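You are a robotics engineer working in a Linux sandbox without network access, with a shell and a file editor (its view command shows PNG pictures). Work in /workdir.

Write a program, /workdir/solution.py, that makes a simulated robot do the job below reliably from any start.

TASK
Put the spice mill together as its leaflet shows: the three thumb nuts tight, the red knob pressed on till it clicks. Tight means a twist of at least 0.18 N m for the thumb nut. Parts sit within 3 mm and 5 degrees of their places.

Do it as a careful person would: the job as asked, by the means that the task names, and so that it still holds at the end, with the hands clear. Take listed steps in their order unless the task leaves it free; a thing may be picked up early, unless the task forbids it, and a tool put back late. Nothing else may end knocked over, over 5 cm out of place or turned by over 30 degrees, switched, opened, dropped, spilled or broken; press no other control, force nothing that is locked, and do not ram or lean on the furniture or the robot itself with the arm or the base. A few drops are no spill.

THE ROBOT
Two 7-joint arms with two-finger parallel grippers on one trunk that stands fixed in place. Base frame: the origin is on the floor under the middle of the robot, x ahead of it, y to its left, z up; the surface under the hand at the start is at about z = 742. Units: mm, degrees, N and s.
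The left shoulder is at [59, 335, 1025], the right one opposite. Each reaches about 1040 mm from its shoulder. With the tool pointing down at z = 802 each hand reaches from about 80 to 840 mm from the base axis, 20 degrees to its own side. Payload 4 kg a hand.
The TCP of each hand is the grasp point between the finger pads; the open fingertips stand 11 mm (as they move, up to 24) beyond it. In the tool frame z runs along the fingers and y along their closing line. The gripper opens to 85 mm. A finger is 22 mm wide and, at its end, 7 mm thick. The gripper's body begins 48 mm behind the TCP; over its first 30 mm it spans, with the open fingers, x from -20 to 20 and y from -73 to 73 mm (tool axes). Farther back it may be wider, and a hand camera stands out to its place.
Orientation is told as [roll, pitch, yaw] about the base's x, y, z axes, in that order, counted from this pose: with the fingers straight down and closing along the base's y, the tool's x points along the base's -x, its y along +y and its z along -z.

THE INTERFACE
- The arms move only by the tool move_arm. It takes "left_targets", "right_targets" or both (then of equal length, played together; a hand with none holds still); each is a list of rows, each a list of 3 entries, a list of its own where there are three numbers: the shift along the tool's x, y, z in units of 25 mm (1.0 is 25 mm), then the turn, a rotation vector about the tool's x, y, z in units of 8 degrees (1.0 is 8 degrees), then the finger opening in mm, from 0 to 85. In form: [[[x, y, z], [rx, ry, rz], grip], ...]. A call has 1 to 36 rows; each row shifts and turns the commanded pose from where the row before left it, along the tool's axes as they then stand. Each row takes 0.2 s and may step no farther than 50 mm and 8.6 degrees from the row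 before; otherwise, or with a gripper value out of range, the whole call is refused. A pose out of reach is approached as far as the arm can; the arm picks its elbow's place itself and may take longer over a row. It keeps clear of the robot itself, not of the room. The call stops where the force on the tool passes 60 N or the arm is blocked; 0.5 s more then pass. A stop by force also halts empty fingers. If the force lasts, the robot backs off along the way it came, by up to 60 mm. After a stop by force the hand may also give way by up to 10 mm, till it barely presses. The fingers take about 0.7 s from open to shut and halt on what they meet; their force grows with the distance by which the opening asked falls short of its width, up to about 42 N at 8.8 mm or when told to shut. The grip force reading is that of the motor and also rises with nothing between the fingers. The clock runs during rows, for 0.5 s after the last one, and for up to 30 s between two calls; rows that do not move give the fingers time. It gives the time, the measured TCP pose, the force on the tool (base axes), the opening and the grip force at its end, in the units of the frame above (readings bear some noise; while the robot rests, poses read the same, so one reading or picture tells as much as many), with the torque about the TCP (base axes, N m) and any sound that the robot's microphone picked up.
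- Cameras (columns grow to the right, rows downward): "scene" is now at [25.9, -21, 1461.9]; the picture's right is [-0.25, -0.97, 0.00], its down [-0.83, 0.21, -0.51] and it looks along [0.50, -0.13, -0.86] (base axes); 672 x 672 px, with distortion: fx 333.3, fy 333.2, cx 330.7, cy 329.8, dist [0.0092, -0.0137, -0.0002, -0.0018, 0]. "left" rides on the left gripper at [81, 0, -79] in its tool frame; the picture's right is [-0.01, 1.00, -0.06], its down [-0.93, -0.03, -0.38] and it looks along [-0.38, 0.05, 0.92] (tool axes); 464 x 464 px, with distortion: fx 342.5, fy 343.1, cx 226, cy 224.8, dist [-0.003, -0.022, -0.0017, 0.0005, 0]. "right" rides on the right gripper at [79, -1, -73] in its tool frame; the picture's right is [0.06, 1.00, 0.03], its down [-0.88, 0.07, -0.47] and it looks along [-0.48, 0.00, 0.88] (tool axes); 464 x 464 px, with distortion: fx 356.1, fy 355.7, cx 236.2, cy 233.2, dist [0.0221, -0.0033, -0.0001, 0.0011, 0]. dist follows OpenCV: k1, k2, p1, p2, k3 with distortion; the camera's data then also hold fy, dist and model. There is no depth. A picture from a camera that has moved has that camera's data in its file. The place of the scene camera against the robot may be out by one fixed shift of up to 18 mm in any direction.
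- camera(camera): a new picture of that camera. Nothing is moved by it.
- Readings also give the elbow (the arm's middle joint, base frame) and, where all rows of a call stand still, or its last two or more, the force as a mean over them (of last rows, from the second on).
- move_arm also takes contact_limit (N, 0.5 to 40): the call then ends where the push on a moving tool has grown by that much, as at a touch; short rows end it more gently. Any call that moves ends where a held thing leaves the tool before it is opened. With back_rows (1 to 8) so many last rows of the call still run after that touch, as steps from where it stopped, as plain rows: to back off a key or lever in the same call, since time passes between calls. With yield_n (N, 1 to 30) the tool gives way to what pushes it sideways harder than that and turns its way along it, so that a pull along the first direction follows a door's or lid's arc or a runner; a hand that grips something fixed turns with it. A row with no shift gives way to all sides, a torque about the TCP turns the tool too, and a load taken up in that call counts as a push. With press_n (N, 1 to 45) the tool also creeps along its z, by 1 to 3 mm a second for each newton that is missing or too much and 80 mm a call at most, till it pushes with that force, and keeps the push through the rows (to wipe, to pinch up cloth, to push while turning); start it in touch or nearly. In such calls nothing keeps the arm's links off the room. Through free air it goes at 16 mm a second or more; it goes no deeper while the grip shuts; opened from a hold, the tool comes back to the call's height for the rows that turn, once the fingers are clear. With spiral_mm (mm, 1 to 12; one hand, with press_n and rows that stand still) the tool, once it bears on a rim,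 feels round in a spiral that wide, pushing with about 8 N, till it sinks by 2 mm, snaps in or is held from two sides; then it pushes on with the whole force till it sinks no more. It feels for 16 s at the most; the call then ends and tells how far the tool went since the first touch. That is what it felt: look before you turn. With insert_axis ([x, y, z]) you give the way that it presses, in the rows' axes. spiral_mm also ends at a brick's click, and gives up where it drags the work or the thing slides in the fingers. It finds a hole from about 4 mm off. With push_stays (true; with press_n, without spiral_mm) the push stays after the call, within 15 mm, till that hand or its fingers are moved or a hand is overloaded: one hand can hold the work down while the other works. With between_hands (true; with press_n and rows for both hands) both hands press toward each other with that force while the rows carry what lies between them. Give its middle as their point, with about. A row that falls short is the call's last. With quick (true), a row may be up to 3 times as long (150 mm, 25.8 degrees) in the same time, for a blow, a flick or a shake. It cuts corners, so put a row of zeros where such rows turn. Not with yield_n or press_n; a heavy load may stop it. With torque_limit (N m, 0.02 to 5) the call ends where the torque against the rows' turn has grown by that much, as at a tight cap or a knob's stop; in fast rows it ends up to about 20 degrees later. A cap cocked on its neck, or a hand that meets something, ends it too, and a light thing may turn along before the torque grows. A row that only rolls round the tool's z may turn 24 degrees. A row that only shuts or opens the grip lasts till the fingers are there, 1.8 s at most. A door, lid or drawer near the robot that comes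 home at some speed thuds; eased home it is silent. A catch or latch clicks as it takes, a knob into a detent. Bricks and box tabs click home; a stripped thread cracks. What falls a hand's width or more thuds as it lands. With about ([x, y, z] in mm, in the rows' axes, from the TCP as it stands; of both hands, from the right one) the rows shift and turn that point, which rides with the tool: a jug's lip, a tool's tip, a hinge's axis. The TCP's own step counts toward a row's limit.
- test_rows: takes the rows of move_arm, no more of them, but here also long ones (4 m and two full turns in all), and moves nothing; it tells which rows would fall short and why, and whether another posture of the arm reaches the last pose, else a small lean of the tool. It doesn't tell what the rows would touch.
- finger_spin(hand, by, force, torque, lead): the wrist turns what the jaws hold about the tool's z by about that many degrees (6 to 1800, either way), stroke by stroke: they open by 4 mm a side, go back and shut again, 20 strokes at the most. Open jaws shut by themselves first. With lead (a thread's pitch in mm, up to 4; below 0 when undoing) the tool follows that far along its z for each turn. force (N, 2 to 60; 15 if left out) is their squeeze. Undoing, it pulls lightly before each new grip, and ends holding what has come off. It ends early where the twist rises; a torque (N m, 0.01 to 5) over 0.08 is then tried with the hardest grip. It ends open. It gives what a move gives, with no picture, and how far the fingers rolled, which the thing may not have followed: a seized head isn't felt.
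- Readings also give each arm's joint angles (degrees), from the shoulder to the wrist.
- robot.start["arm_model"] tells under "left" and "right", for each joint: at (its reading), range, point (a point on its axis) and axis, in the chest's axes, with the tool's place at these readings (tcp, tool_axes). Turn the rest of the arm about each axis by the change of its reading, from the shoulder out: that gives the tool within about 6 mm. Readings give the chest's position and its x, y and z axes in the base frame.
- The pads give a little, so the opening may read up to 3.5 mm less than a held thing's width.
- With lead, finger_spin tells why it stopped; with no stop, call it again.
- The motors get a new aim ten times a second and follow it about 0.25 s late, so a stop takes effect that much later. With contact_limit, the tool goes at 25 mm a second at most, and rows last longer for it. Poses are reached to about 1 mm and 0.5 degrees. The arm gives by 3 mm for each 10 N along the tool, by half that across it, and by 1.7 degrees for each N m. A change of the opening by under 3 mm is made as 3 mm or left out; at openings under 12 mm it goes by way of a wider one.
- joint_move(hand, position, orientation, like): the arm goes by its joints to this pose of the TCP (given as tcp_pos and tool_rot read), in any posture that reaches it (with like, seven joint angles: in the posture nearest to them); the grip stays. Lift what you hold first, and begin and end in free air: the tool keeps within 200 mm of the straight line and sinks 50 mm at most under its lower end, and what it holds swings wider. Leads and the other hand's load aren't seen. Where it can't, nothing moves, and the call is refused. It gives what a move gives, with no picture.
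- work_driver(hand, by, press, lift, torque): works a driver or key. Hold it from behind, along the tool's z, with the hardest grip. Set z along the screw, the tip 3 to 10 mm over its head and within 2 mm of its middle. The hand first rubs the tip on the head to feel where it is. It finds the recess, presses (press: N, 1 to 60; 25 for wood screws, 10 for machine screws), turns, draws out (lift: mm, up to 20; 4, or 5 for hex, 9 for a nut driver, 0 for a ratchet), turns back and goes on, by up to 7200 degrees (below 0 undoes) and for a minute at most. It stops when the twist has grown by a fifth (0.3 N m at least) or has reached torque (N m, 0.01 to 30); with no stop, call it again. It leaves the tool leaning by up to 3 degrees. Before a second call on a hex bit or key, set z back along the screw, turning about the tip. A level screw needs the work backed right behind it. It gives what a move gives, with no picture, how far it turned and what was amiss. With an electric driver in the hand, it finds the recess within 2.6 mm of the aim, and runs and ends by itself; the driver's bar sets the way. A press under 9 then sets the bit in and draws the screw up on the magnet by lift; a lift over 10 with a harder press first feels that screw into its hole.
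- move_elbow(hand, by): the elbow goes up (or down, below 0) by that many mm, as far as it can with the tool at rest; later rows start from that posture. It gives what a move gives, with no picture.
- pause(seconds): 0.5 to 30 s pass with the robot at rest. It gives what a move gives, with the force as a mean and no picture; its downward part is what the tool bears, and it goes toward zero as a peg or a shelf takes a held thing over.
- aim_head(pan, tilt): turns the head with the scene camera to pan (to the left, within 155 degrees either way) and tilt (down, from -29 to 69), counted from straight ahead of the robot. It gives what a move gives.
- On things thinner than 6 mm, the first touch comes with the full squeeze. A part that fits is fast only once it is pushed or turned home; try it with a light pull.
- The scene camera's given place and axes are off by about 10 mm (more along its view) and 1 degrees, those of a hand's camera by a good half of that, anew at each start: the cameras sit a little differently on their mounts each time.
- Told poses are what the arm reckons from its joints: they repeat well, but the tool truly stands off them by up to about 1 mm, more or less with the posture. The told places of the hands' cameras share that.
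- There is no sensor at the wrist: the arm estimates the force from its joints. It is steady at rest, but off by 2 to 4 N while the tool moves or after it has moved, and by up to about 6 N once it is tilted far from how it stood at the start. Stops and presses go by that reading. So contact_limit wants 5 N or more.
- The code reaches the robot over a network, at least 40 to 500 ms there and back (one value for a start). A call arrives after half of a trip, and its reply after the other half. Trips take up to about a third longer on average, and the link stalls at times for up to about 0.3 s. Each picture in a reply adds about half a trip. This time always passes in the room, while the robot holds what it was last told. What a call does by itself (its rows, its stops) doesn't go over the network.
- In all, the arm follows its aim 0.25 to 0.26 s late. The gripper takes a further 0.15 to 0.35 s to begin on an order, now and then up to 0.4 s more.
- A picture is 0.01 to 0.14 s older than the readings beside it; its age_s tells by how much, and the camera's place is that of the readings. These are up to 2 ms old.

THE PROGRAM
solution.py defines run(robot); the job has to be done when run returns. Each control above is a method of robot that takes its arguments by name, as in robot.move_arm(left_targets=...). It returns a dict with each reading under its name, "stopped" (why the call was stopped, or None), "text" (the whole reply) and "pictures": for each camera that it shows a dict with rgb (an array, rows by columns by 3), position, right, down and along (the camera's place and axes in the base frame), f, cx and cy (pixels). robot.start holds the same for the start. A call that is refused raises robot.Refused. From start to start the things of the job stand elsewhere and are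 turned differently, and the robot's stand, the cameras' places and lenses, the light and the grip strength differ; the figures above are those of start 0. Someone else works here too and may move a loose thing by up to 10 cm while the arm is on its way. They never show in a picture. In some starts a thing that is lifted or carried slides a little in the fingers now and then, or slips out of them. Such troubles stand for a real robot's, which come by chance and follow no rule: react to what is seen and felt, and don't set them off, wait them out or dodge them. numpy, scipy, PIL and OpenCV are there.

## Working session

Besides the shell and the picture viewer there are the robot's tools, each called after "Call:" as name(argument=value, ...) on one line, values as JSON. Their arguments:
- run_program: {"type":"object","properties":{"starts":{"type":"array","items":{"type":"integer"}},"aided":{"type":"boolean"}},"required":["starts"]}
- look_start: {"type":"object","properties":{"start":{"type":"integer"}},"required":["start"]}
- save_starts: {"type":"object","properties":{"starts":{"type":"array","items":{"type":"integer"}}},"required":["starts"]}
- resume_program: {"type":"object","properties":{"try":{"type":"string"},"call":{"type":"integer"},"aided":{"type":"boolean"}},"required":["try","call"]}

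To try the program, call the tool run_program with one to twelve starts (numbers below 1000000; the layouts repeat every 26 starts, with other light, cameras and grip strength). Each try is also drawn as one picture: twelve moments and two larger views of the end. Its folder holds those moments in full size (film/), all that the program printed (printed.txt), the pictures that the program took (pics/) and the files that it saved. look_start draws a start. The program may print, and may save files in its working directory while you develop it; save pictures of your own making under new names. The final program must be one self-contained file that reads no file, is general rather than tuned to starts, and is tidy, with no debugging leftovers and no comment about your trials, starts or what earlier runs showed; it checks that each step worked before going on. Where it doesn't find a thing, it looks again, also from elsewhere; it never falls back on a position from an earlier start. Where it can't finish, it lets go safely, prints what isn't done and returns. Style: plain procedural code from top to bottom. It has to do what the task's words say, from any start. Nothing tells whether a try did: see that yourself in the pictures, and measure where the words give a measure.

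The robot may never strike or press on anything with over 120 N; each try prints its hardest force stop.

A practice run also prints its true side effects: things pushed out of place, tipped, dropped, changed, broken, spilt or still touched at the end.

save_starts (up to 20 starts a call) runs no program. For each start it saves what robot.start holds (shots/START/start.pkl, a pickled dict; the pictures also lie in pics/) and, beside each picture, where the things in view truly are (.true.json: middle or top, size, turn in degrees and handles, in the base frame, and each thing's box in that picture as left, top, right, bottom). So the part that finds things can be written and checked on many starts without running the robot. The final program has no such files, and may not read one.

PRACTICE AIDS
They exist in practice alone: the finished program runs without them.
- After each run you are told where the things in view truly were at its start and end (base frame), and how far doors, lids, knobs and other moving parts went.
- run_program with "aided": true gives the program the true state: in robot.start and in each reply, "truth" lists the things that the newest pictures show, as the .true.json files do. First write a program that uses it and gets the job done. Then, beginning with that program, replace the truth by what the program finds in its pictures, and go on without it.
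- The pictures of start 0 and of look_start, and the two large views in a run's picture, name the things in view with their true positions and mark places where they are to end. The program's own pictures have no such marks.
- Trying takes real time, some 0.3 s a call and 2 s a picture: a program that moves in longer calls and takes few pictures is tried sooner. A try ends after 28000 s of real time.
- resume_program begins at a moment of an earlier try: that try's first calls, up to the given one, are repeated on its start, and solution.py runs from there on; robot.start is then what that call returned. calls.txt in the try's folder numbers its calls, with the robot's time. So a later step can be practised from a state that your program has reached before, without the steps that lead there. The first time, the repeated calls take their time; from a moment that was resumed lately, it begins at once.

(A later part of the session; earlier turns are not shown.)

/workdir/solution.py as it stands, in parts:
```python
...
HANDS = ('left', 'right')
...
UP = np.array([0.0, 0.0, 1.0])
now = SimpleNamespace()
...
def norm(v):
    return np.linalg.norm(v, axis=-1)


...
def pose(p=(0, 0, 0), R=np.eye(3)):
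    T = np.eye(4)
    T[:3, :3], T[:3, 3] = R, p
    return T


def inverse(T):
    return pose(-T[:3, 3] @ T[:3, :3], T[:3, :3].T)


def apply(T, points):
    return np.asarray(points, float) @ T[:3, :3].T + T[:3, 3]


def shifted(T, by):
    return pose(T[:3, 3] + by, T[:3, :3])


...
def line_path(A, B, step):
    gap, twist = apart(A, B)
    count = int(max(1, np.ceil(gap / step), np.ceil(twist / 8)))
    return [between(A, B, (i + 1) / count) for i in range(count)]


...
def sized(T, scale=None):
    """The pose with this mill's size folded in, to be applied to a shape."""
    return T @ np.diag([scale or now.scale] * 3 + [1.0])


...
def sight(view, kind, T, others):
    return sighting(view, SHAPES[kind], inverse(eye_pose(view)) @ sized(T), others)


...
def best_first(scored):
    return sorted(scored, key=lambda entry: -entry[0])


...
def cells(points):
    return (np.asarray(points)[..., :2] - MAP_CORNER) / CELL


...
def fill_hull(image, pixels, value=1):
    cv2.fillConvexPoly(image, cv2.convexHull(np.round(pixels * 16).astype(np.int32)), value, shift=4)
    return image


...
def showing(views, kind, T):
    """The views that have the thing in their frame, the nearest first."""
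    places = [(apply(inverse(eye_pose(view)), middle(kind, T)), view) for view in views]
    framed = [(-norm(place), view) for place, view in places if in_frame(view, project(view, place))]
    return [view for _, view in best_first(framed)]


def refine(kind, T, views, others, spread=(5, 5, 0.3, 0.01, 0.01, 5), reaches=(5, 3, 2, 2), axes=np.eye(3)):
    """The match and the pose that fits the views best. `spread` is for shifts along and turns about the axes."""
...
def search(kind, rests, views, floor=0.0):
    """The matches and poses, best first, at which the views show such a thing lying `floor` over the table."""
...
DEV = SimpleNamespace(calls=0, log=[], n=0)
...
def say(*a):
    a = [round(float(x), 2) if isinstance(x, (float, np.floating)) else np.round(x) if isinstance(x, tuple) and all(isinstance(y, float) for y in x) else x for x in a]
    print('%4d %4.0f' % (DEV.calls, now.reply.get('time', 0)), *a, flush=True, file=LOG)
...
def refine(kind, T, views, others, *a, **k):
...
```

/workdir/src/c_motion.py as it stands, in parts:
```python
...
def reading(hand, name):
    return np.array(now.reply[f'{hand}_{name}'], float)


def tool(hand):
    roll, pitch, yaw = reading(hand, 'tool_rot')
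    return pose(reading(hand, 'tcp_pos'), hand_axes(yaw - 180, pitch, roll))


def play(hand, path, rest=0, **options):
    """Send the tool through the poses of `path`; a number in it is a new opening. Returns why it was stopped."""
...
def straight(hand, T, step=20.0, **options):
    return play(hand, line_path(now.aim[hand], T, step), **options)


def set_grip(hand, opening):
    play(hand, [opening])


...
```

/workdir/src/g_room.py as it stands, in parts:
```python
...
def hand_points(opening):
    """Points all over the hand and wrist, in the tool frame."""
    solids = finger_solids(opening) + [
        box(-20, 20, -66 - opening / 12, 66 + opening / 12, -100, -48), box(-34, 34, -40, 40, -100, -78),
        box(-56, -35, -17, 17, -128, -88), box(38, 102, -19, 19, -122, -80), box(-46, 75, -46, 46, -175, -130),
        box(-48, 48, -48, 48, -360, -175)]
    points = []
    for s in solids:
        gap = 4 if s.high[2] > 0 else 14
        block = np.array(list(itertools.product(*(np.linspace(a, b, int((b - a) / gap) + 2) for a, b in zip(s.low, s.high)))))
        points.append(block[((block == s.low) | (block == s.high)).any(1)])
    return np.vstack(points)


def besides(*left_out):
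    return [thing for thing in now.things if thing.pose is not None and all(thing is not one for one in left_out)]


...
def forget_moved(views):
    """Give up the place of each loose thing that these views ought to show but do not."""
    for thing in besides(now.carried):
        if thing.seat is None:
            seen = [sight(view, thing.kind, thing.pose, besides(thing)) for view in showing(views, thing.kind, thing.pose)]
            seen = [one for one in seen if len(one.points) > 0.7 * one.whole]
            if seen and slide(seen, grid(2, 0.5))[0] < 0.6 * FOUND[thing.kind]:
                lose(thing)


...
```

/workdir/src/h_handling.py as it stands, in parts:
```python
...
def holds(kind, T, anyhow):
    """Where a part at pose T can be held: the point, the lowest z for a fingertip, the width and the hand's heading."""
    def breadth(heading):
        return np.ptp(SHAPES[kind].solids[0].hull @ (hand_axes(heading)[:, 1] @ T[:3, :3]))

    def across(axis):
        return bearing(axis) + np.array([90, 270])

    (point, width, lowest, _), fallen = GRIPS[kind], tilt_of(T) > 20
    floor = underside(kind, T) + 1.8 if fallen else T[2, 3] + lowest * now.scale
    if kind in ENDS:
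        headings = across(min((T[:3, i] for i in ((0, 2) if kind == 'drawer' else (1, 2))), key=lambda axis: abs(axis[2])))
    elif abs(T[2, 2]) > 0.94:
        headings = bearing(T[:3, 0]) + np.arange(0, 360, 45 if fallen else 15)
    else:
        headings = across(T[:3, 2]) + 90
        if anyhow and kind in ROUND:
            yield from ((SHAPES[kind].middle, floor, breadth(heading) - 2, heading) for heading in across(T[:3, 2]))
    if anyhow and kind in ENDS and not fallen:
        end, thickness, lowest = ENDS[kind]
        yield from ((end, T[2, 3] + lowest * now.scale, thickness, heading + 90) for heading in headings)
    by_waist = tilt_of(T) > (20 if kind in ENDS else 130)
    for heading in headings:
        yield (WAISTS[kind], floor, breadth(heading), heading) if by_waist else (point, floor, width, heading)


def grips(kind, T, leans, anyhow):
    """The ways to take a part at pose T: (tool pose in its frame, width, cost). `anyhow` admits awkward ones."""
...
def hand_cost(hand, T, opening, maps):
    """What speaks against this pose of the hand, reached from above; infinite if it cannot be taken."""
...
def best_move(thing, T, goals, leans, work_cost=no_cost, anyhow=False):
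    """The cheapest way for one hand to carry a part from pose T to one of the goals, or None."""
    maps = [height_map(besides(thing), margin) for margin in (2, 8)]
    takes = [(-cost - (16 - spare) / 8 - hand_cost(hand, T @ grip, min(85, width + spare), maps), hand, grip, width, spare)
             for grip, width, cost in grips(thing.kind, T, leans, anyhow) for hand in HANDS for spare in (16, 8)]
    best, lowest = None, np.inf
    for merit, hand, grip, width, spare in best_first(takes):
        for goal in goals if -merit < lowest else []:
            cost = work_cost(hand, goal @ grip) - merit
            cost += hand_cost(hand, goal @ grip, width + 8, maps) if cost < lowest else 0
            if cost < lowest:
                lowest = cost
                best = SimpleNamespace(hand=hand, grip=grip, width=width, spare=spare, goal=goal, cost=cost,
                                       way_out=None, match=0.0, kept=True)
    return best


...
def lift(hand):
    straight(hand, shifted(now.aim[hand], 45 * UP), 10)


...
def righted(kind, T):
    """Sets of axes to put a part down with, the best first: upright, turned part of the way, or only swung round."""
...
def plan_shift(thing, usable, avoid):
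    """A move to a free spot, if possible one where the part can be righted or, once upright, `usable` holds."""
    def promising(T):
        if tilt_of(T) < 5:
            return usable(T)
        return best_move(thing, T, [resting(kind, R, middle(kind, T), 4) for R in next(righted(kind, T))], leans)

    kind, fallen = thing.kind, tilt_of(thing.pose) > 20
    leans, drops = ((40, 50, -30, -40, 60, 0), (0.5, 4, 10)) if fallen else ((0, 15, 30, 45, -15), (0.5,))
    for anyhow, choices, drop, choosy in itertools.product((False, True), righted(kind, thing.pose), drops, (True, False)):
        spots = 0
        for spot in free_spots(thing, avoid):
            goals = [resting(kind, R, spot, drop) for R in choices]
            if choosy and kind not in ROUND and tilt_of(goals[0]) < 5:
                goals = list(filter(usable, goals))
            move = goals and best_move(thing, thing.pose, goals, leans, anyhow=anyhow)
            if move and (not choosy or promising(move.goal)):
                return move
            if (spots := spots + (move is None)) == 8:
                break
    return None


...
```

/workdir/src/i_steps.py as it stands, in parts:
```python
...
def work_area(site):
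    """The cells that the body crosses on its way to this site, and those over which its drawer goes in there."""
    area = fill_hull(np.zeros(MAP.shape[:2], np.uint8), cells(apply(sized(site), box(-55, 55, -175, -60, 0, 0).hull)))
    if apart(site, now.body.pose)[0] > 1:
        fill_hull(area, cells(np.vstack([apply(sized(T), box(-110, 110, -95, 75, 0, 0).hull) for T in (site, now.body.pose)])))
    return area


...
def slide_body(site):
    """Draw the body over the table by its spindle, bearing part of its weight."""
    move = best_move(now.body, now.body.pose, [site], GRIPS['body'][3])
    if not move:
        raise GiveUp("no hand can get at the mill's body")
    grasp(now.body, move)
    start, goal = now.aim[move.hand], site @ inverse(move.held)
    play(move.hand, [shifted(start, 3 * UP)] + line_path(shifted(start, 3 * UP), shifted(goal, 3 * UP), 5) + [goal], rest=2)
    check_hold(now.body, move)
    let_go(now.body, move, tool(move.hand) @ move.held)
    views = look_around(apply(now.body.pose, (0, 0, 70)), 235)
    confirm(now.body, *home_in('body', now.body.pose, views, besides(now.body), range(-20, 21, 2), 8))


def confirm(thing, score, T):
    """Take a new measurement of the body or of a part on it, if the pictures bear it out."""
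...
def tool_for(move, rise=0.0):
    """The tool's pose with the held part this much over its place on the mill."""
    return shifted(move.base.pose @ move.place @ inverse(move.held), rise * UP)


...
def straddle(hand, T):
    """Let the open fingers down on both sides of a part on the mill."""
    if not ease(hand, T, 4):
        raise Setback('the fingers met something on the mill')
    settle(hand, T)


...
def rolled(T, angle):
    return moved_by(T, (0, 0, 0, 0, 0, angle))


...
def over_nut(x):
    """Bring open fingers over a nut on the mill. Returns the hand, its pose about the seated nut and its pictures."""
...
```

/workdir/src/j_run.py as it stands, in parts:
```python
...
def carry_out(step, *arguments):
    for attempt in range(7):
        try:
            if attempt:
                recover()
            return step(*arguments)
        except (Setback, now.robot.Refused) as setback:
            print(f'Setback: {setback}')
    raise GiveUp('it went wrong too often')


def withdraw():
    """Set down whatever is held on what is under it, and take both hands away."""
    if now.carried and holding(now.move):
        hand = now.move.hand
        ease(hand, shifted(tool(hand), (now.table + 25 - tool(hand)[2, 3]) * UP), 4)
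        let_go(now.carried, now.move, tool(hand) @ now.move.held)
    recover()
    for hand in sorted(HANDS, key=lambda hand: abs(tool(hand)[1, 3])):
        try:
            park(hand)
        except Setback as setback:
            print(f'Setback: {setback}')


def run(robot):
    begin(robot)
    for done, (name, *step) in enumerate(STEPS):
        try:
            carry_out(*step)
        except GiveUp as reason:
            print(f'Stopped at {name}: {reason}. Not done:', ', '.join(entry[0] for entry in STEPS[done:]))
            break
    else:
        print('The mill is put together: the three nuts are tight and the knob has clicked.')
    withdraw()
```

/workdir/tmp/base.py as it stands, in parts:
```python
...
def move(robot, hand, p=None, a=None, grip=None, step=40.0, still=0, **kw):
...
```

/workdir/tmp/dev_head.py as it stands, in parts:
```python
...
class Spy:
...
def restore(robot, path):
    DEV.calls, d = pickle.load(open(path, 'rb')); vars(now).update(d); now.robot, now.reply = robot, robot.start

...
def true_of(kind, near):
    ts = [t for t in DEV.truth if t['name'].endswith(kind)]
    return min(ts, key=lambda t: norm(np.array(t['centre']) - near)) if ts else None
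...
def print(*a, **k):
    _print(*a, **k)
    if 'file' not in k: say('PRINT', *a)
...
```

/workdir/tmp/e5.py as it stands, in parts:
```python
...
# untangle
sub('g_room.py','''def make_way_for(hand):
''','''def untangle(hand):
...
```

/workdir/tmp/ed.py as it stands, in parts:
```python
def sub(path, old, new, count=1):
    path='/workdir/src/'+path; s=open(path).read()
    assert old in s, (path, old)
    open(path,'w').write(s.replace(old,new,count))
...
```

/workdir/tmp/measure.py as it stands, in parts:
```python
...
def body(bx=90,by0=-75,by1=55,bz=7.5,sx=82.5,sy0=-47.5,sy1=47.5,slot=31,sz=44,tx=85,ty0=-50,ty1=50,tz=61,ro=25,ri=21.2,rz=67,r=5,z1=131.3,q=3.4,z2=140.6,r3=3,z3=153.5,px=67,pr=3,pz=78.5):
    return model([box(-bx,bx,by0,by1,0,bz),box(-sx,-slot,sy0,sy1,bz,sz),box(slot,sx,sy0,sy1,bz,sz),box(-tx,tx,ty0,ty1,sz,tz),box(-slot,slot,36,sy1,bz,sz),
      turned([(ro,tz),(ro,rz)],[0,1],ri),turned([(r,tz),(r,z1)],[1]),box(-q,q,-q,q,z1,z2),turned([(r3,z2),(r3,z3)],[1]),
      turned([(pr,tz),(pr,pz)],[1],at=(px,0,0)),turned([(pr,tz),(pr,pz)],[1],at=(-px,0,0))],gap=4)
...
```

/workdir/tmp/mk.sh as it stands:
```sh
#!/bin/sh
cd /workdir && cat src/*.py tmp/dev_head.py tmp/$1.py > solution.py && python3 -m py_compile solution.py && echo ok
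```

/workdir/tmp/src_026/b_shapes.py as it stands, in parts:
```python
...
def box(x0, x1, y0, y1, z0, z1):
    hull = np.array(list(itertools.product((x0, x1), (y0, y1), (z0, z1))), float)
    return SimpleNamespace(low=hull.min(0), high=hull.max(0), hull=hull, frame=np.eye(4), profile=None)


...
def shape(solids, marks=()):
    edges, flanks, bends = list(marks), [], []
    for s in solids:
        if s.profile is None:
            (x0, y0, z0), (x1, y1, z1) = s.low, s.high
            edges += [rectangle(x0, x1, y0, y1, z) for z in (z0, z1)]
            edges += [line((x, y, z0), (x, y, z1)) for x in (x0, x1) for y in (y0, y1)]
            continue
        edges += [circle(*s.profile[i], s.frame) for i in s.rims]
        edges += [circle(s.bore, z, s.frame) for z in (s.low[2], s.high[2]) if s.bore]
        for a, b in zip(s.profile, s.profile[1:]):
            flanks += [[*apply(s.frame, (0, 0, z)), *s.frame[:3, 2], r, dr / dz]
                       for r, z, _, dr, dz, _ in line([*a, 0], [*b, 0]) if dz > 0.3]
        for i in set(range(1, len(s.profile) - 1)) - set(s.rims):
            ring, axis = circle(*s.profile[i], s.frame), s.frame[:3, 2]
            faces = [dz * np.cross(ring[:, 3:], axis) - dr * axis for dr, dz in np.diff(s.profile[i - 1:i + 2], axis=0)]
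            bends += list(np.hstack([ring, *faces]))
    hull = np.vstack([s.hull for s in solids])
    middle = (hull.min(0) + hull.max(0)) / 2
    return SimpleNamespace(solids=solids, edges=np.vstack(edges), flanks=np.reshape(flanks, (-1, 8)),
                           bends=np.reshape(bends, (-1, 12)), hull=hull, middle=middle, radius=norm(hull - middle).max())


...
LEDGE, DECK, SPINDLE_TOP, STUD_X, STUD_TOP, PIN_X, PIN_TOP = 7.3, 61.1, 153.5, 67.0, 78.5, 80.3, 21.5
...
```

```bash
cd /workdir && cat tmp/e6.py; echo ------; cat tmp/e2.py; ls runs | head -60 | tr '\n' ' '
```

```text
from ed import *
cut('i_steps.py','def spin(hand','# ---------------------------------------------------------------- the knob','''def over_nut(x):
    """Bring open fingers over a nut on the mill. Returns the hand, its pose about the seated nut and its pictures."""
    width = GRIPS['nut'][1] * now.scale
    seat = fitted('nut', x).seat[:3, 3] + (fingertip(width) + 3.5 * now.scale) * UP
    poses = [pose(seat, hand_axes(yaw)) for yaw in ANY_YAW]
    hand, at, views = hover(poses, width + 10, functools.partial(rolling_cost, x))
    return hand, now.body.pose @ at, views


def screw_on(x, height, stud_top):
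    """Put a nut on its stud and turn it in light strokes till the pictures show that it sinks no more."""
    if not fitted('nut', x):
        set_nut(x, height, stud_top)
    nut, swing, width = fitted('nut', x), swing_at(x), GRIPS['nut'][1] * now.scale
    check_seat(nut, 13)
    hand, at, views = over_nut(x)
    gap = gap_of(nut, views)
    straight(hand, rolled(shifted(at, 35 * UP), swing))
    for attempt in range(12):
        straddle(hand, rolled(shifted(at, np.clip(gap - 0.5, 0, 10) * UP), swing))
        here, strokes = now.aim[hand], int(np.clip(gap / PITCH * 180 / swing, 4, 8))
        stroke = [*rolling(here, 0, -2 * swing), None, width - 2, *rolling(here, -2 * swing, 0), None, width + 8]
        if play(hand, stroke * strokes, rest=3):
            raise Setback('the hand met something while it turned the nut')
        before, seen = gap, gap_of(nut, [snap(hand)], 0.01 if attempt else 0.7)
        gap = seen if np.isfinite(seen) else min(gap, 8) - 1
        if attempt and gap < 3 and before - seen < 0.4 * PITCH * strokes * swing / 180:
            return lift(hand)
    raise Setback('the nut does not go down')


def tighten(x):
    """Turn a nut with the hardest grip till the twist has shown three times that it is tight."""
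    hand, at, _ = over_nut(x)
    straddle(hand, at)
    proofs = 0
    for angle, torque in [(2 * swing_at(x), 0.33), (40, 0.25), (40, 0.25)] * 8:
        straight(hand, rolled(at, -angle / 2))
        now.reply = now.robot.finger_spin(hand=hand, by=angle, force=60, torque=torque, lead=PITCH)
        now.aim[hand], now.grip[hand] = tool(hand), float(min(85, reading(hand, 'opening')))
        proofs += 'twist' in (now.reply['stopped'] or '')
        if proofs == 3:
            straight(hand, at)
            return lift(hand)
    raise Setback('the nut does not get tight')


def square_crank():
    """The top nut drags the crank round by its play on the spindle; fingers shut about its arm turn it back."""
    crank, width = fitted('crank'), 13.2 * now.scale
    point = on_mill(60, 0, 134)[:3, 3] + fingertip(width) * UP
    hand, at, _ = hover([pose(point, hand_axes(yaw)) for yaw in (0, 180)], 32)
    straddle(hand, now.body.pose @ at)
    play(hand, [*np.linspace(32, width - 2, 6)[1:], None, None, None, 32], rest=3)
    lift(hand)
    set_grip(hand, 85)
    measure(crank, [snap(hand)])
    say('   crank', bearing(crank.seat[:3, 0]))
    if abs(bearing(crank.seat[:3, 0])) > 4:
        raise Setback('the crank does not lie along the mill')


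''')
sub('i_steps.py','def hover(poses, opening, work_cost):','def hover(poses, opening, work_cost=no_cost):')
sub('i_steps.py',', 0, lambda hand, at: 0)',', 0)')
sub('i_steps.py','for yaw in ANY_YAW], lambda hand, at: 0)','for yaw in ANY_YAW], no_cost)')
sub('h_handling.py','def best_move(thing, T, goals, leans, work_cost=lambda hand, at: 0, anyhow=False):','''def no_cost(hand, at):
    return 0


def best_move(thing, T, goals, leans, work_cost=no_cost, anyhow=False):''')
sub('i_steps.py','''def fitted(kind, x=None):''','''def straddle(hand, T):
    """Let the open fingers down on both sides of a part on the mill."""
    if not ease(hand, T, 4):
        raise Setback('the fingers met something on the mill')
    settle(hand, T)


def fitted(kind, x=None):''')
sub('h_handling.py','''def let_go(thing, move, T):
    set_grip(move.hand, move.width + 8)
    now.carried, thing.pose = None, T
    straight(move.hand, shifted(now.aim[move.hand], 45 * UP), 10)
''','''def lift(hand):
    straight(hand, shifted(now.aim[hand], 45 * UP), 10)


def let_go(thing, move, T):
    set_grip(move.hand, move.width + 8)
    now.carried, thing.pose = None, T
    lift(move.hand)
''')
sub('i_steps.py',"straight(hand, shifted(tool(hand), 45 * UP), 10)","lift(hand)")
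cut('j_run.py',"         ('screwing the first",'def begin','''         ('screwing the first nut on', screw_on, -STUD_X, 67.0, STUD_TOP),
         ('tightening the first nut', tighten, -STUD_X),
         ('screwing the second nut on', screw_on, STUD_X, 67.0, STUD_TOP),
         ('tightening the second nut', tighten, STUD_X),
         ('fitting the cover', stack, 'cover', 111.3, 1.2),
         ('fitting the crank', stack, 'crank', 131.3, 0.7, (0,)),
         ('screwing the top nut on', screw_on, 0, 141.6, SPINDLE_TOP),
         ('squaring the crank', square_crank),
         ('tightening the top nut', tighten, 0),
         ('pressing the knob on', click_knob),
         ('checking that the top nut is still tight', tighten, 0)]


''')
------
exec(open('/workdir/tmp/ed.py').read())
F='h_handling.py'
sub(F,"'ring': ((0, 0, 13), 39.8, 4.5, (28, 36)),","'ring': ((0, 0, 14), 39.8, 5.5, (28, 36)),")
cut(F,'WAISTS =','def tilt_of','''# Where a part is held that has fallen on its head, or a flat one on its side.
WAISTS = {'drawer': (0, 0, 17), 'ring': (0, 0, 4), 'cone': (0, 0, 3), 'sleeve': (0, 0, 12), 'hopper': (0, 0, 12),
          'cover': (0, 0, 6.5), 'crank': (0, 0, 5), 'nut': (0, 0, 6.5), 'knob': (0, 0, 22)}


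''')
cut(F,'def grips','def hand_cost','''def grips(kind, T, leans):
    """The ways to take a part that lies at pose T: (tool pose in the part's frame, width, cost)."""
    point, width, lowest, _ = GRIPS[kind]
    fallen, flat = tilt_of(T) > 20, kind in ('drawer', 'crank')
    by_waist = tilt_of(T) > (20 if flat else 130)
    point = apply(sized(T), WAISTS[kind] if by_waist else point)
    room = point[2] - (underside(kind, T) + 1.8 if fallen else T[2, 3] + lowest * now.scale)
    if flat:
        closing = min((T[:3, i] for i in ((0, 2) if kind == 'drawer' else (1, 2))), key=lambda axis: abs(axis[2]))
        headings = bearing(closing) + np.array([90, 270])
    elif abs(T[2, 2]) > 0.94:
        headings = bearing(T[:3, 0]) + np.arange(0, 360, 45 if fallen else 15)
    else:
        headings = bearing(T[:3, 2]) + np.array([0, 180])
    for heading, (rank, lean), corner in itertools.product(headings, enumerate(leans), (0, 6) if fallen else (0,)):
        R = hand_axes(heading, lean)
        if by_waist:
            width = np.ptp(SHAPES[kind].solids[0].hull @ (R[:, 1] @ T[:3, :3]))
        bite = min(9.0, (room - (11 - corner) * abs(R[2, 0])) / -R[2, 2])
        at = pose(point - R @ (-corner * np.sign(R[2, 0]), 0, fingertip(width * now.scale) - bite), R)
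        ears_hidden = 3 * (R[:, 1] @ T[:3, 1]) ** 2 if kind == 'hopper' else 0
        if bite > 0:
            yield inverse(T) @ at, width * now.scale, 0.3 * rank + max(0, 3 - bite) / 2 + corner / 6 + ears_hidden


''')
cut(F,"    cost = strain(hand, T) + strain(hand, shifted(T, 70 * UP))","    points = apply(T, hand_points","""    if T[2, 2] > -0.42 or np.isinf(cost := strain(hand, T) + strain(hand, shifted(T, 70 * UP))):
        return np.inf
""")
sub(F,"return cost / 2 + np.clip(-wide","return cost / 2 + 6 * abs(T[2, 1]) + np.clip(-wide")
cut(F,'def grasp','def take(','''def look_at(thing, views):
    """Measure a loose thing that the hand is about to take."""
    kind, others = thing.kind, besides(thing)
    score, T = home_in(kind, thing.pose, views[-1:], others, reach=5)
    if score < 0.6 * FOUND[kind]:
        lose(thing)
        raise Setback(f'the {kind} is no longer where it was')
    yaw = 0.01 if kind in ROUND and abs(T[2, 2]) > 0.94 else 3
    _, thing.pose = refine(kind, T, views, others, (3, 3, 0.5, 0.01, 0.01, yaw))


def grasp(thing, move):
    """Look at the thing closely and grip it. Notes how it sits in the hand as `move.held`."""
    hand = move.hand
    make_way_for(hand)
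    now.grip[hand] = 85.0
    travel(hand, shifted(thing.pose @ move.grip, 70 * UP))
    views = [snap(hand)]
    look_at(thing, views)
    straight(hand, shifted(thing.pose @ move.grip, 32 * UP), rest=2)
    look_at(thing, views + [snap(hand)])
    set_grip(hand, move.width + move.spare)
    if not ease(hand, thing.pose @ move.grip):
        now.failed.append((hand, thing.pose @ move.grip))
        lose(thing)
        raise Setback(f'the fingers met something beside the {thing.kind}')
    settle(hand, thing.pose @ move.grip)
    set_grip(hand, max(0, move.width - 12))
    now.carried, now.move, move.held = thing, move, inverse(tool(hand)) @ thing.pose
    if thing.kind in ROUND:
        axis = move.held[:3, 2]
        move.held = turned_about(move.held, fingertip(move.width) * UP, swing_onto(axis, axis * [1, 0, 1]))
    check_hold(thing, move)


''')
sub(F,"cost=cost, way_out=None)","cost=cost,\n                                       way_out=None, match=0.0)")
cut(F,'def measure_hold','def carry(','''def measure_hold(thing, move):
    """Measure how the part sits in the fingers. It counts as having slid only if that fits clearly better."""
    check_hold(thing, move)
    kind, view = thing.kind, snap(move.hand)
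    T, axes = view.tool @ move.held, view.tool[:3, :3]
    yaw = 0.01 if kind in ROUND and abs(T[2, 2]) > 0.94 else 2
    stayed, tried = refine(kind, T, [view], [], (1, 1, 0.1, 0.1, 0.1, yaw)), []
    shifts = (grid(4, 0.5)[:, :2] * [0.5, 1] + [0, 4]) @ [np.cross(axes[:, 1], UP), -UP]
    for swing in range(-12, 13, 3):
        guess = turned_about(stayed[1], apply(view.tool, 15 * UP), swing * axes[:, 1])
        score, shift = slide([sight(view, kind, guess, [])], shifts)
        tried.append((score - abs(swing) / 300, shifted(guess, shift)))
    slid = refine(kind, best_first(tried)[0][1], [view], [], (1, 0.3, 1, 0.01, 1, 0.01), (3, 2, 2), axes)
    say('   hold', kind, move.match, stayed[0], slid[0], middle(kind, slid[1]) - middle(kind, T), apart(slid[1], T)[1])
    move.match, T = slid if slid[0] > max(stayed[0] + 0.1, 0.7 * move.match) else stayed
    move.held = inverse(view.tool) @ T
    return view


''')
cut(F,'def righted','def set_down','''def righted(thing):
    """Sets of axes to put the part down with, the best first: upright, turned part of the way, or only swung round."""
    R, tilt = thing.pose[:3, :3], tilt_of(thing.pose)
    axes = [unit(np.cross(R[:, 2], UP))] if tilt < 160 else [R @ turn(yaw * UP)[:, 0] for yaw in range(0, 360, 45)]
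    angles = [105, 90] if tilt > 130 else [tilt]
    for angle in angles + [55] * (tilt > 60 and thing.kind in ('drawer', 'crank')) + [0] * (tilt > 20):
        choices = [turn(yaw * UP) @ turn(angle * axis) @ R for axis in axes for yaw in range(0, 360, 15)]
        yield [R for R in choices if abs(R[2, 2]) > 0.94 or abs(bearing(R[:, 2])) > 110]


def plan_shift(thing, usable, avoid):
    """A move that puts the part on a free spot, if possible so that `usable` holds for its new pose."""
    fallen = tilt_of(thing.pose) > 20
    leans = (40, 50, -30, -40, 60, 0) if fallen else (0, 15, 30, 45, -15)
    for choices in righted(thing):
        upright = choices[0][2, 2] > 0.99
        for choosy, drop in itertools.product((True, False)[not upright:], (0.5, 4)[:1 + fallen]):
            spots = 0
            for spot in free_spots(thing, avoid):
                goals = [resting(thing.kind, R, spot, drop) for R in choices]
                if choosy:
                    goals = goals * bool(usable(goals[0])) if thing.kind in ROUND else list(filter(usable, goals))
                if move := goals and best_move(thing, thing.pose, goals, leans):
                    return move
                if (spots := spots + bool(goals)) == 4:
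                    break
    return None


''')
sub(F,"    let_go(thing, move, move.goal)\n","""    let_go(thing, move, resting(thing.kind, move.goal[:3, :3], middle(thing.kind, move.goal)))
    if tilt_of(move.goal) > 5 or underside(thing.kind, move.goal) > now.table + 5:
        lose(thing)
""")
cut(F,'def locate','def fetch','''def locate():
    for thing in now.things * 3:
        if thing.pose is None:
            find_again(thing)


''')
sub(F,"locate('body', kind)","locate()")
sub(F,"moves = [(-move.cost, thing, move) for thing in loose if (move := direct(thing, thing.pose))]",
"moves = [(-move.cost - apart(thing.pose, move.goal)[0] / 300, thing, move)\n                 for thing in loose if (move := direct(thing, thing.pose))]")
sub(F,"""        raise_elbow(hand)
""","""        raise_elbow(hand)
        if elbow_drift(hand) > 60:
            straight(hand, within_reach(hand, shifted(tool(hand), max(0, now.table + 280 - tool(hand)[2, 3]) * UP)))
            unwind(hand, rest_pose(hand))
""")
F='i_steps.py'
sub(F,"locate('body', *PARTS)","locate()")
cut(F,"    views = [look_down(move.hand, now.body","def confirm","""    views = look_around(apply(now.body.pose, (0, 0, 70)), 235)
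    confirm(now.body, *home_in('body', now.body.pose, views, besides(now.body), range(-20, 21, 2), 8))


""")
sub(F,"if score < 0.7 * FOUND[thing.kind]:\n        lose(now.body)","if score < 0.6 * FOUND[thing.kind]:\n        lose(now.body)")
cut(F,"    confirm(base, *refine(base.kind","def hover","""    guesses = (base.pose, home_in(base.kind, base.pose, views, hiding, range(-6, 7, 2))[1])
    confirm(base, *best_first([refine(base.kind, guess, views, hiding, (3, 3, 1, 0.01, 0.01, 2)) for guess in guesses])[0])


""")
sub(F,"    locate('body')\n","    locate()\n")
cut(F,'def bring_over','# ---------------------------------------------------------------- the drawer','''def fitted(kind, x=None):
    """The part of this kind that is on the mill, if need be at this x, or None."""
    return next((thing for thing in now.things if thing.kind == kind and thing.seat is not None
                 and (x is None or abs(thing.seat[0, 3] - x) < 20)), None)


def thread_on(thing, move, pin_top, enough):
    """Bring the part over its pin, measure both with the same camera, and let it down. Tells if it is still held."""
    rise = pin_top * now.scale - move.place[2, 3]
    back = -unit(tool_for(move)[:3, 0] * [1, 1, 0])
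    carry(thing, move, shifted(move.base.pose @ move.place, (rise + 45) * UP + 25 * back))
    views = [measure_hold(thing, move)]
    straight(move.hand, tool_for(move, rise + 40))
    check_hold(thing, move)
    straight(move.hand, tool_for(move, rise + 10), 8, rest=3)
    if holding(move):
        measure(move.base, views + [measure_hold(thing, move)])
        move.way_out = tool_for(move, rise + 25)
        settle(move.hand, tool_for(move, rise + 3), move.held[:3, 3], 0.25)
        lower(thing, move, enough)
    return holding(move)


def lower(thing, move, enough):
    """Let the part down till it is no more than `enough` over its place, feeling for the hole if it sticks."""
    for _ in range(4):
        if holding(move):
            ease(move.hand, tool_for(move), 2.5 if height_left(move) > 30 else 1.2)
        say('   left', height_left(move))
        if height_left(move) < enough or not holding(move):
            return
        play(move.hand, [], rest=3, press_n=8, spiral_mm=3, insert_axis=(-now.aim[move.hand][2, :3]).tolist())
        move.place = shifted(move.place, ((tool(move.hand) - tool_for(move))[:3, 3] * [1, 1, 0]) @ move.base.pose[:3, :3])
    raise Setback(f'the {thing.kind} does not go on')


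def gap_of(thing, views):
    """How far a part on the mill stands out from its seat; infinite if the pictures do not show it there."""
    axes = now.body.pose[:3, :3] @ turn((90, 0, 0)) if thing.kind == 'drawer' else np.eye(3)
    others, guess = besides(thing), shifted(thing.pose, 3 * axes[:, 2])
    shifts = np.array(list(itertools.product((-0.7, 0, 0.7), (-0.7, 0, 0.7), np.arange(-5, 10, 0.3))))
    _, shift = slide([sight(view, thing.kind, guess, others) for view in views], shifts @ axes.T)
    score, T = refine(thing.kind, shifted(guess, shift), views, others, (0.3, 0.3, 2, 0.01, 0.01, 0.3), (3, 2, 2), axes)
    say('   gap', thing.kind, (T - thing.pose)[:3, 3] @ axes, score)
    return (T - thing.pose)[:3, 3] @ axes[:, 2] if score > 0.22 else np.inf


def check_seat(thing, slack):
    """Make sure that a part sits where it was put, looking from several sides if one picture leaves doubt."""
    locate()
    hand = min(HANDS, key=lambda hand: apart(tool(hand), thing.pose)[0])
    if gap_of(thing, [snap(hand)]) < slack:
        return
    views = look_around(middle(thing.kind, thing.pose))
    measure(now.body, views)
    if gap_of(thing, views) > slack:
        score, T = fit_leaning(thing.kind, thing.pose, views, besides(thing))
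        say('   askew', score, tilt_of(T), true_off(thing.kind, T))
        if apart(T, thing.pose)[0] > slack or score < 0.22:
            lose(thing)
            thing.pose = T if score > 0.75 * FOUND[thing.kind] else None
            raise Setback(f'the {thing.kind} does not sit where it should')


def stack(kind, height, drop, yaws=ANY_YAW):
    """Thread a part on the spindle and let it go `drop` over its seat."""
    def work_cost(hand, at):
        return strain(hand, shifted(at, (SPINDLE_TOP - height + 40) * UP)) / 2

    if not fitted(kind):
        thing, move = fetch(kind, now.body, [on_mill(0, 0, height + drop, yaw) for yaw in yaws], work_cost)
        thread_on(thing, move, SPINDLE_TOP, 3.5)
        thing.seat = on_mill(0, 0, height, bearing(move.place[:3, 0]))
        let_go(thing, move, now.body.pose @ thing.seat)
    check_seat(fitted(kind), 3.5)


''')
cut(F,"    straight(move.hand, shifted(move.way_out, 12 * UP), 10)","# ---------------------------------------------------------------- the thumb nuts",'''    straight(move.hand, shifted(move.way_out, 12 * UP), 10)
    settle(move.hand, move.way_out)
    ease(move.hand, tool_for(move))
    check_hold(thing, move)
    if apart(tool(move.hand), tool_for(move))[0] > 8:
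        raise Setback('the drawer does not go in')
    thing.seat = on_mill(0, -45, LEDGE)
    let_go(thing, move, now.body.pose @ thing.seat)


def shut_drawer():
    """Push the drawer home by its pull, with the shut fingers."""
    def work_cost(hand, at):
        return strain(hand, shifted(at, 60 * now.body.pose[:3, 1]))

    if not fitted('drawer'):
        start_drawer()
    pushing = [pose(on_mill(0, -119, 22)[:3, 3], R) @ pose((-edge, 0, -fingertip(0)))
               for R, edge in ((hand_axes(270), -11), (hand_axes(90, 28), 11))]
    hand, at, _ = hover(pushing, 0, work_cost)
    home = shifted(at, (0, (119 + DRAWER_HOME + PULL_END) * now.scale, 0))
    ease(hand, now.body.pose @ at, 5)
    ease(hand, now.body.pose @ shifted(home, (0, 3.5, 0)), 2)
    short = (home - inverse(now.body.pose) @ tool(hand))[1, 3]
    say('drawer short', short)
    straight(hand, now.body.pose @ at)
    straight(hand, shifted(now.body.pose @ at, 70 * UP))
    if short > 5:
        raise Setback('the drawer sticks')
    fitted('drawer').seat = on_mill(0, DRAWER_HOME, LEDGE)
    move_body_to(now.body.pose)
    set_grip(hand, 85)
    check_seat(fitted('drawer'), 3.5)


''')
cut(F,"    bring_over(thing, move, stud_top)","def spin","""    if thread_on(thing, move, stud_top, 8.5):
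        straight(move.hand, tool_for(move, height_left(move) - 0.7), 1)
        play(move.hand, rolling(now.aim[move.hand], 0, swing_at(x)))
    thing.seat = on_mill(x, 0, height)
    let_go(thing, move, now.body.pose @ thing.seat)


""")
cut(F,"def tighten","# ---------------------------------------------------------------- the knob",'''def run_down(thing, hand, at, swing, gap):
    """Turn a nut in light strokes till the pictures show that it sinks no more."""
    width = GRIPS['nut'][1] * now.scale
    for attempt in range(12):
        here = shifted(at, np.clip(gap - 0.5, 0, 10) * UP)
        if not ease(hand, here, 4):
            raise Setback('the fingers met something beside the nut')
        settle(hand, here)
        here, strokes = now.aim[hand], int(np.clip(gap / PITCH * 180 / swing, 3, 8))
        stroke = [None, width - 2, *rolling(here, -swing, swing), None, width + 8]
        again = (rolling(here, swing, -swing) + stroke) * (strokes - 1)
        if play(hand, rolling(here, 0, -swing) + stroke + again + rolling(here, swing, 0), rest=2):
            raise Setback('the hand met something while it turned the nut')
        before, gap = gap, gap_of(thing, [snap(hand)])
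        if np.isinf(gap):
            raise Setback('the nut is out of sight')
        if attempt and gap < 3 and before - gap < 0.5 * PITCH * strokes * swing / 180:
            return
    raise Setback('the nut does not go down')


def screw_on(x, height, stud_top):
    """Run a nut down its stud, then turn it with the hardest grip till the twist has shown twice that it is tight."""
    if not fitted('nut', x):
        set_nut(x, height, stud_top)
    thing, swing, width = fitted('nut', x), swing_at(x), GRIPS['nut'][1] * now.scale
    check_seat(thing, 13)
    seat = thing.seat[:3, 3] + (fingertip(width) + 3.5 * now.scale) * UP
    hand, at, views = hover([pose(seat, hand_axes(yaw)) for yaw in ANY_YAW], width + 10, functools.partial(rolling_cost, x))
    at, proofs = now.body.pose @ at, 0
    run_down(thing, hand, at, swing, gap_of(thing, views))
    for angle, torque in [(2 * swing, 0.33), (40, 0.25)] * 8:
        if proofs < 2:
            proofs += spin(hand, at, angle, torque)
    straight(hand, at)
    straight(hand, shifted(at, 45 * UP), 10)
    if proofs < 2:
        raise Setback('the nut does not get tight')


''')
cut(F,"    bring_over(thing, move, PIN_TOP)",None,'''    now.clicked = thread_on(thing, move, PIN_TOP, 9.0) and press(move.hand, [17])
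    thing.seat = crank.seat @ move.place
    let_go(thing, move, now.body.pose @ thing.seat)


def click_knob():
    """Put the knob on; unless it clicks at once, press on it with the shut fingers."""
    if not fitted('knob'):
        set_knob()
    knob = fitted('knob')
    check_seat(knob, 4 if now.clicked else 12)
    if not now.clicked:
        top = apply(sized(knob.seat), (0, 0, 32.5)) + fingertip(0) * UP
        hand, at, _ = hover([pose(top, hand_axes(yaw)) for yaw in ANY_YAW], 0, lambda hand, at: 0)
        ease(hand, shifted(now.body.pose @ at, -2 * UP))
        now.clicked = press(hand, [25, 35, 45])
        straight(hand, shifted(tool(hand), 45 * UP), 10)
    if not now.clicked:
        raise Setback('the knob does not click')
''')
F='j_run.py'
cut(F,"         ('putting the drawer in'","\n\ndef begin","""         ('putting the drawer in', shut_drawer),
         ('fitting the ring', stack, 'ring', 61.5, 3),
         ('fitting the cone', stack, 'cone', 61.5, 4),
         ('fitting the sleeve', stack, 'sleeve', 91.6, 2),
         ('fitting the hopper', stack, 'hopper', 61.5, 1.2, (0, 180)),
         ('screwing the first nut on', screw_on, -STUD_X, 67.0, STUD_TOP),
         ('screwing the second nut on', screw_on, STUD_X, 67.0, STUD_TOP),
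         ('fitting the cover', stack, 'cover', 111.3, 1.2),
         ('fitting the crank', stack, 'crank', 131.3, 0.7, (2,)),
         ('screwing the top nut on', screw_on, 0, 141.6, SPINDLE_TOP),
         ('pressing the knob on', click_knob),
         ('checking that the top nut is still tight', screw_on, 0, 141.6, SPINDLE_TOP)]
""")
002_start0 003_start0 005_start0 006_start11 006_start2 007_start0 008_start0 009_start1 010_start2 010_start4 010_start5 010_start7 010_start8 010_start9 011_start10 011_start11 011_start12 011_start26 011_start29 011_start6 012_start2 012_start4 013_start2 014_start2 015_start2 016_start2 017_start2 018_start2 019_start2 020_start2 021_start4 022_start4 023_start4 024_start4 025_start4 026_start0 026_start1 026_start10 026_start12 026_start3 026_start5 026_start6 026_start7 027_start0 027_start11 027_start2 027_start3 027_start4 027_start6 027_start8 027_start9 028_start1 028_start10 028_start12 028_start4 028_start5 028_start6 028_start7 028_start9 029_start27 
```

```bash
cd /workdir && grep -n "checkpoint 18" runs/029_start37/log.txt; cat > tmp/exp5.py <<'EOF'

def run(robot):
    restore(Spy(robot), '/workdir/runs/029_start37/cp_18.pkl')
    for x in (0, STUD_X, -STUD_X):
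        hand, at, _ = over_nut(x)
        straddle(hand, at)
        play(hand, [], rest=3)
        zero = reading(hand, 'torque')[2]
        play(hand, [0], rest=3)
        out = []
        for angle in list(range(1, 12, 1)) + list(range(10, -25, -1)):
            play(hand, [rolled(at, angle)], rest=2)
            t = true_of('nut', tool(hand)[:3, 3])
            out.append('%d:%.2f(%s)' % (angle, reading(hand, 'torque')[2] - zero, t and int(t['yaw'])))
        print(x, 'zero', zero, 'grip', reading(hand, 'grip_force'), ' '.join(out))
        set_grip(hand, 36); straight(hand, at); lift(hand)
EOF
sh tmp/mk.sh exp5
```

```text
403: 628 1708 checkpoint 18
ok
```

Call:
resume_program(try="029_start37", call=628, aided=true)

```text
start 37: the program crashed; ended at 1795 s after 62 calls; force stops 0; side effects: mill knob is still touched; picture: runs/030_start37/film.png
truly, at the start (base frame, mm): spice mill body middle [583.0, -21.0, 817.0], turned 176.0 degrees; mill drawer middle [422.0, 75.0, 755.0], turned -34.0 degrees; grinding ring middle [632.0, 294.0, 747.0], turned 141.0 degrees; grinding cone middle [632.0, 107.0, 753.0], turned 176.0 degrees; brass hopper middle [678.0, -278.0, 766.0], turned 96.0 degrees; spindle sleeve middle [690.0, 174.0, 758.0], turned -116.0 degrees; hopper cover middle [721.0, 120.0, 748.0], turned -152.0 degrees; crank middle [450.0, -208.0, 749.0], turned 176.0 degrees; thumb nut middle [740.0, 38.0, 745.0], turned 144.0 degrees; thumb nut middle [761.0, -117.0, 745.0], turned 59.0 degrees; thumb nut middle [506.0, -149.0, 745.0], turned 115.0 degrees; crank knob middle [579.0, 222.0, 750.0], turned 29.0 degrees; red napkin middle [726.0, 398.0, 762.0], its own corners [[780.0, 487.0, 739.0], [706.0, 429.0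, 738.0], [705.0, 286.0, 738.0], [783.0, 435.0, 738.0]], 17% lying open
truly, at the end (base frame, mm): spice mill body middle [583.0, -21.0, 817.0], turned 176.0 degrees; mill drawer middle [584.0, -18.0, 763.0], turned 176.0 degrees; grinding ring middle [583.0, -31.0, 811.0], turned 121.0 degrees; grinding cone middle [582.0, -31.0, 817.0], turned -140.0 degrees; brass hopper middle [583.0, -31.0, 830.0], turned 175.0 degrees; spindle sleeve middle [583.0, -31.0, 853.0], turned 91.0 degrees; hopper cover middle [582.0, -31.0, 861.0], turned 174.0 degrees; crank middle [543.0, -28.0, 884.0], turned 175.0 degrees; thumb nut middle [514.0, -26.0, 814.0], turned -50.0 degrees; thumb nut middle [583.0, -31.0, 890.0], turned -98.0 degrees; crank knob middle [501.0, -25.0, 898.0], turned -20.0 degrees; red napkin middle [726.0, 398.0, 762.0], its own corners [[780.0, 487.0, 739.0], [706.0, 429.0, 738.0], [705.0, 286.0, 738.0], [783.0, 435.0, 738.0]], 17% lying open; spice mill leaflet middle [921.0, -108.0, 863.0], turned -94.0 degrees
0 zero -0.01 grip 23.5 1:0.25(-102) 2:0.23(-102) 3:0.20(-103) 4:0.16(-103) 5:0.17(-103) 6:0.09(-103) 7:0.17(-103) 8:0.14(-103) 9:0.09(-103) 10:0.09(-103) 11:0.15(-103) 10:-0.15(-103) 9:-0.17(-103) 8:-0.18(-103) 7:-0.18(-103) 6:-0.19(-102) 5:-0.17(-102) 4:-0.23(-102) 3:-0.18(-102) 2:-0.18(-102) 1:-0.27(-102) 0:-0.31(-102) -1:-0.27(-102) -2:-0.29(-102) -3:-0.25(-102) -4:-0.23(-102) -5:-0.22(-102) -6:-0.22(-102) -7:-0.31(-102) -8:-0.20(-102) -9:-0.35(-102) -10:-0.44(-101) -11:-0.38(-101) -12:-0.36(-101) -13:-0.29(-101) -14:-0.27(-100) -15:-0.24(-100) -16:-0.21(-100) -17:-0.37(-100) -18:-0.34(-99) -19:-0.38(-99) -20:-0.34(-99) -21:-0.26(-99) -22:-0.23(-99) -23:-0.30(-98) -24:-0.21(-98)
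Traceback (most recent call last):
  File "solution.py", line 1932, in run
    straddle(hand, at)
    ~~~~~~~~^^^^^^^^^^
  File "solution.py", line 1490, in straddle
    raise Setback('the fingers met something on the mill')
<run_path>.Setback: the fingers met something on the mill
```

```bash
cd /workdir && cp -r src tmp/src_029 && cat > tmp/e7.py <<'EOF'
from ed import *
sub('b_shapes.py',"""    return SimpleNamespace(solids=solids, edges=np.vstack(edges), flanks=np.reshape(flanks, (-1, 8)),
                           bends=np.reshape(bends, (-1, 12)), hull=hull, middle=middle, radius=norm(hull - middle).max())
""","""    return SimpleNamespace(solids=solids, hull=hull, middle=middle, radius=norm(hull - middle).max(),
                           edges=np.vstack(edges), flanks=np.reshape(flanks, (-1, 8)),
                           bends=np.reshape(bends, (-1, 12)))
""")
sub('g_room.py',"""        block = np.array(list(itertools.product(*(np.linspace(a, b, int((b - a) / gap) + 2) for a, b in zip(s.low, s.high)))))
""","""        ticks = [np.linspace(a, b, int((b - a) / gap) + 2) for a, b in zip(s.low, s.high)]
        block = np.array(list(itertools.product(*ticks)))
""")
sub('g_room.py',"""            seen = [sight(view, thing.kind, thing.pose, besides(thing)) for view in showing(views, thing.kind, thing.pose)]
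""","""            framed = showing(views, thing.kind, thing.pose)
            seen = [sight(view, thing.kind, thing.pose, besides(thing)) for view in framed]
""")
sub('h_handling.py',"""        headings = across(min((T[:3, i] for i in ((0, 2) if kind == 'drawer' else (1, 2))), key=lambda axis: abs(axis[2])))
""","""        narrow_ways = T[:3, 0 if kind == 'drawer' else 1], T[:3, 2]
        headings = across(min(narrow_ways, key=lambda axis: abs(axis[2])))
""")
sub('h_handling.py',"""    takes = [(-cost - (16 - spare) / 8 - hand_cost(hand, T @ grip, min(85, width + spare), maps), hand, grip, width, spare)
             for grip, width, cost in grips(thing.kind, T, leans, anyhow) for hand in HANDS for spare in (16, 8)]
    best, lowest = None, np.inf
""","""    takes, best, lowest = [], None, np.inf
    for (grip, width, cost), hand, spare in itertools.product(grips(thing.kind, T, leans, anyhow), HANDS, (16, 8)):
        merit = -cost - (16 - spare) / 8 - hand_cost(hand, T @ grip, min(85, width + spare), maps)
        takes.append((merit, hand, grip, width, spare))
""")
sub('h_handling.py',"""    for anyhow, choices, drop, choosy in itertools.product((False, True), righted(kind, thing.pose), drops, (True, False)):
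""","""    ways = itertools.product((False, True), righted(kind, thing.pose), drops, (True, False))
    for anyhow, choices, drop, choosy in ways:
""")
sub('i_steps.py',"""        fill_hull(area, cells(np.vstack([apply(sized(T), box(-110, 110, -95, 75, 0, 0).hull) for T in (site, now.body.pose)])))
""","""        ends = [apply(sized(T), box(-110, 110, -95, 75, 0, 0).hull) for T in (site, now.body.pose)]
        fill_hull(area, cells(np.vstack(ends)))
""")
sub('i_steps.py',"""    start, goal = now.aim[move.hand], site @ inverse(move.held)
    play(move.hand, [shifted(start, 3 * UP)] + line_path(shifted(start, 3 * UP), shifted(goal, 3 * UP), 5) + [goal], rest=2)
""","""    raised, goal = shifted(now.aim[move.hand], 3 * UP), site @ inverse(move.held)
    play(move.hand, [raised, *line_path(raised, shifted(goal, 3 * UP), 5), goal], rest=2)
""")
sub('i_steps.py',"""    confirm(base, *best_first([refine(base.kind, guess, views, hiding, (3, 3, 1, 0.01, 0.01, 2)) for guess in guesses])[0])
""","""    fits = [refine(base.kind, guess, views, hiding, (3, 3, 1, 0.01, 0.01, 2)) for guess in guesses]
    confirm(base, *best_first(fits)[0])
""")
sub('i_steps.py',"""        move.place = shifted(move.place, ((tool(move.hand) - tool_for(move))[:3, 3] * [1, 1, 0]) @ move.base.pose[:3, :3])
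""","""        aside = (tool(move.hand) - tool_for(move))[:3, 3] * [1, 1, 0]
        move.place = shifted(move.place, aside @ move.base.pose[:3, :3])
""")
sub('j_run.py',"""        except Setback as setback:
            print(f'Setback: {setback}')


def run""","""        except (Setback, now.robot.Refused) as setback:
            print(f'Setback: {setback}')


def run""")
sub('j_run.py',"""        except GiveUp as reason:
""","""        except Exception as reason:  # whatever the reason, the hands still have to let go
""")
EOF
cd tmp && python3 e7.py && cd .. && cat > tmp/final.sh <<'EOF'
#!/bin/sh
cd /workdir && cat src/*.py | grep -v '^ *say(' > solution.py && python3 -m py_compile solution.py && python3 tmp/lint.py
EOF
cat > tmp/lint.py <<'EOF'
import ast, builtins, symtable, re
src=open('/workdir/solution.py').read()
top=symtable.symtable(src,'s','exec')
defined={s.get_name() for s in top.get_symbols() if s.is_assigned() or s.is_imported() or s.is_namespace()}
used=set()
def walk(t):
    for s in t.get_symbols():
        if s.is_global() and s.is_referenced():
            used.add(s.get_name())
            if s.get_name() not in defined and not hasattr(builtins,s.get_name()): print('UNDEFINED',s.get_name(),'in',t.get_name())
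    for c in t.get_children(): walk(c)
walk(top)
print('unused globals',defined-used)
tree=ast.parse(src)
for f in ast.walk(tree):
    if isinstance(f,ast.FunctionDef):
        st={n.id for n in ast.walk(f) if isinstance(n,ast.Name) and isinstance(n.ctx,ast.Store)}|{a.arg for a in f.args.args}
        ld={n.id for n in ast.walk(f) if isinstance(n,ast.Name) and isinstance(n.ctx,ast.Load)}
        if st-ld-{'_'}: print('unused in',f.name,st-ld-{'_'})
print('long',[i+1 for i,l in enumerate(src.split('\n')) if len(l)>120], 'lines',src.count('\n'))
print([l for l in src.split('\n') if re.search(r'truth|open\(|pickle|imread|DEV|true_of',l)])
EOF
sh tmp/final.sh
```

```text
unused globals {'run'}
unused in no_cost {'hand', 'at'}
long [] lines 1835
[]
```

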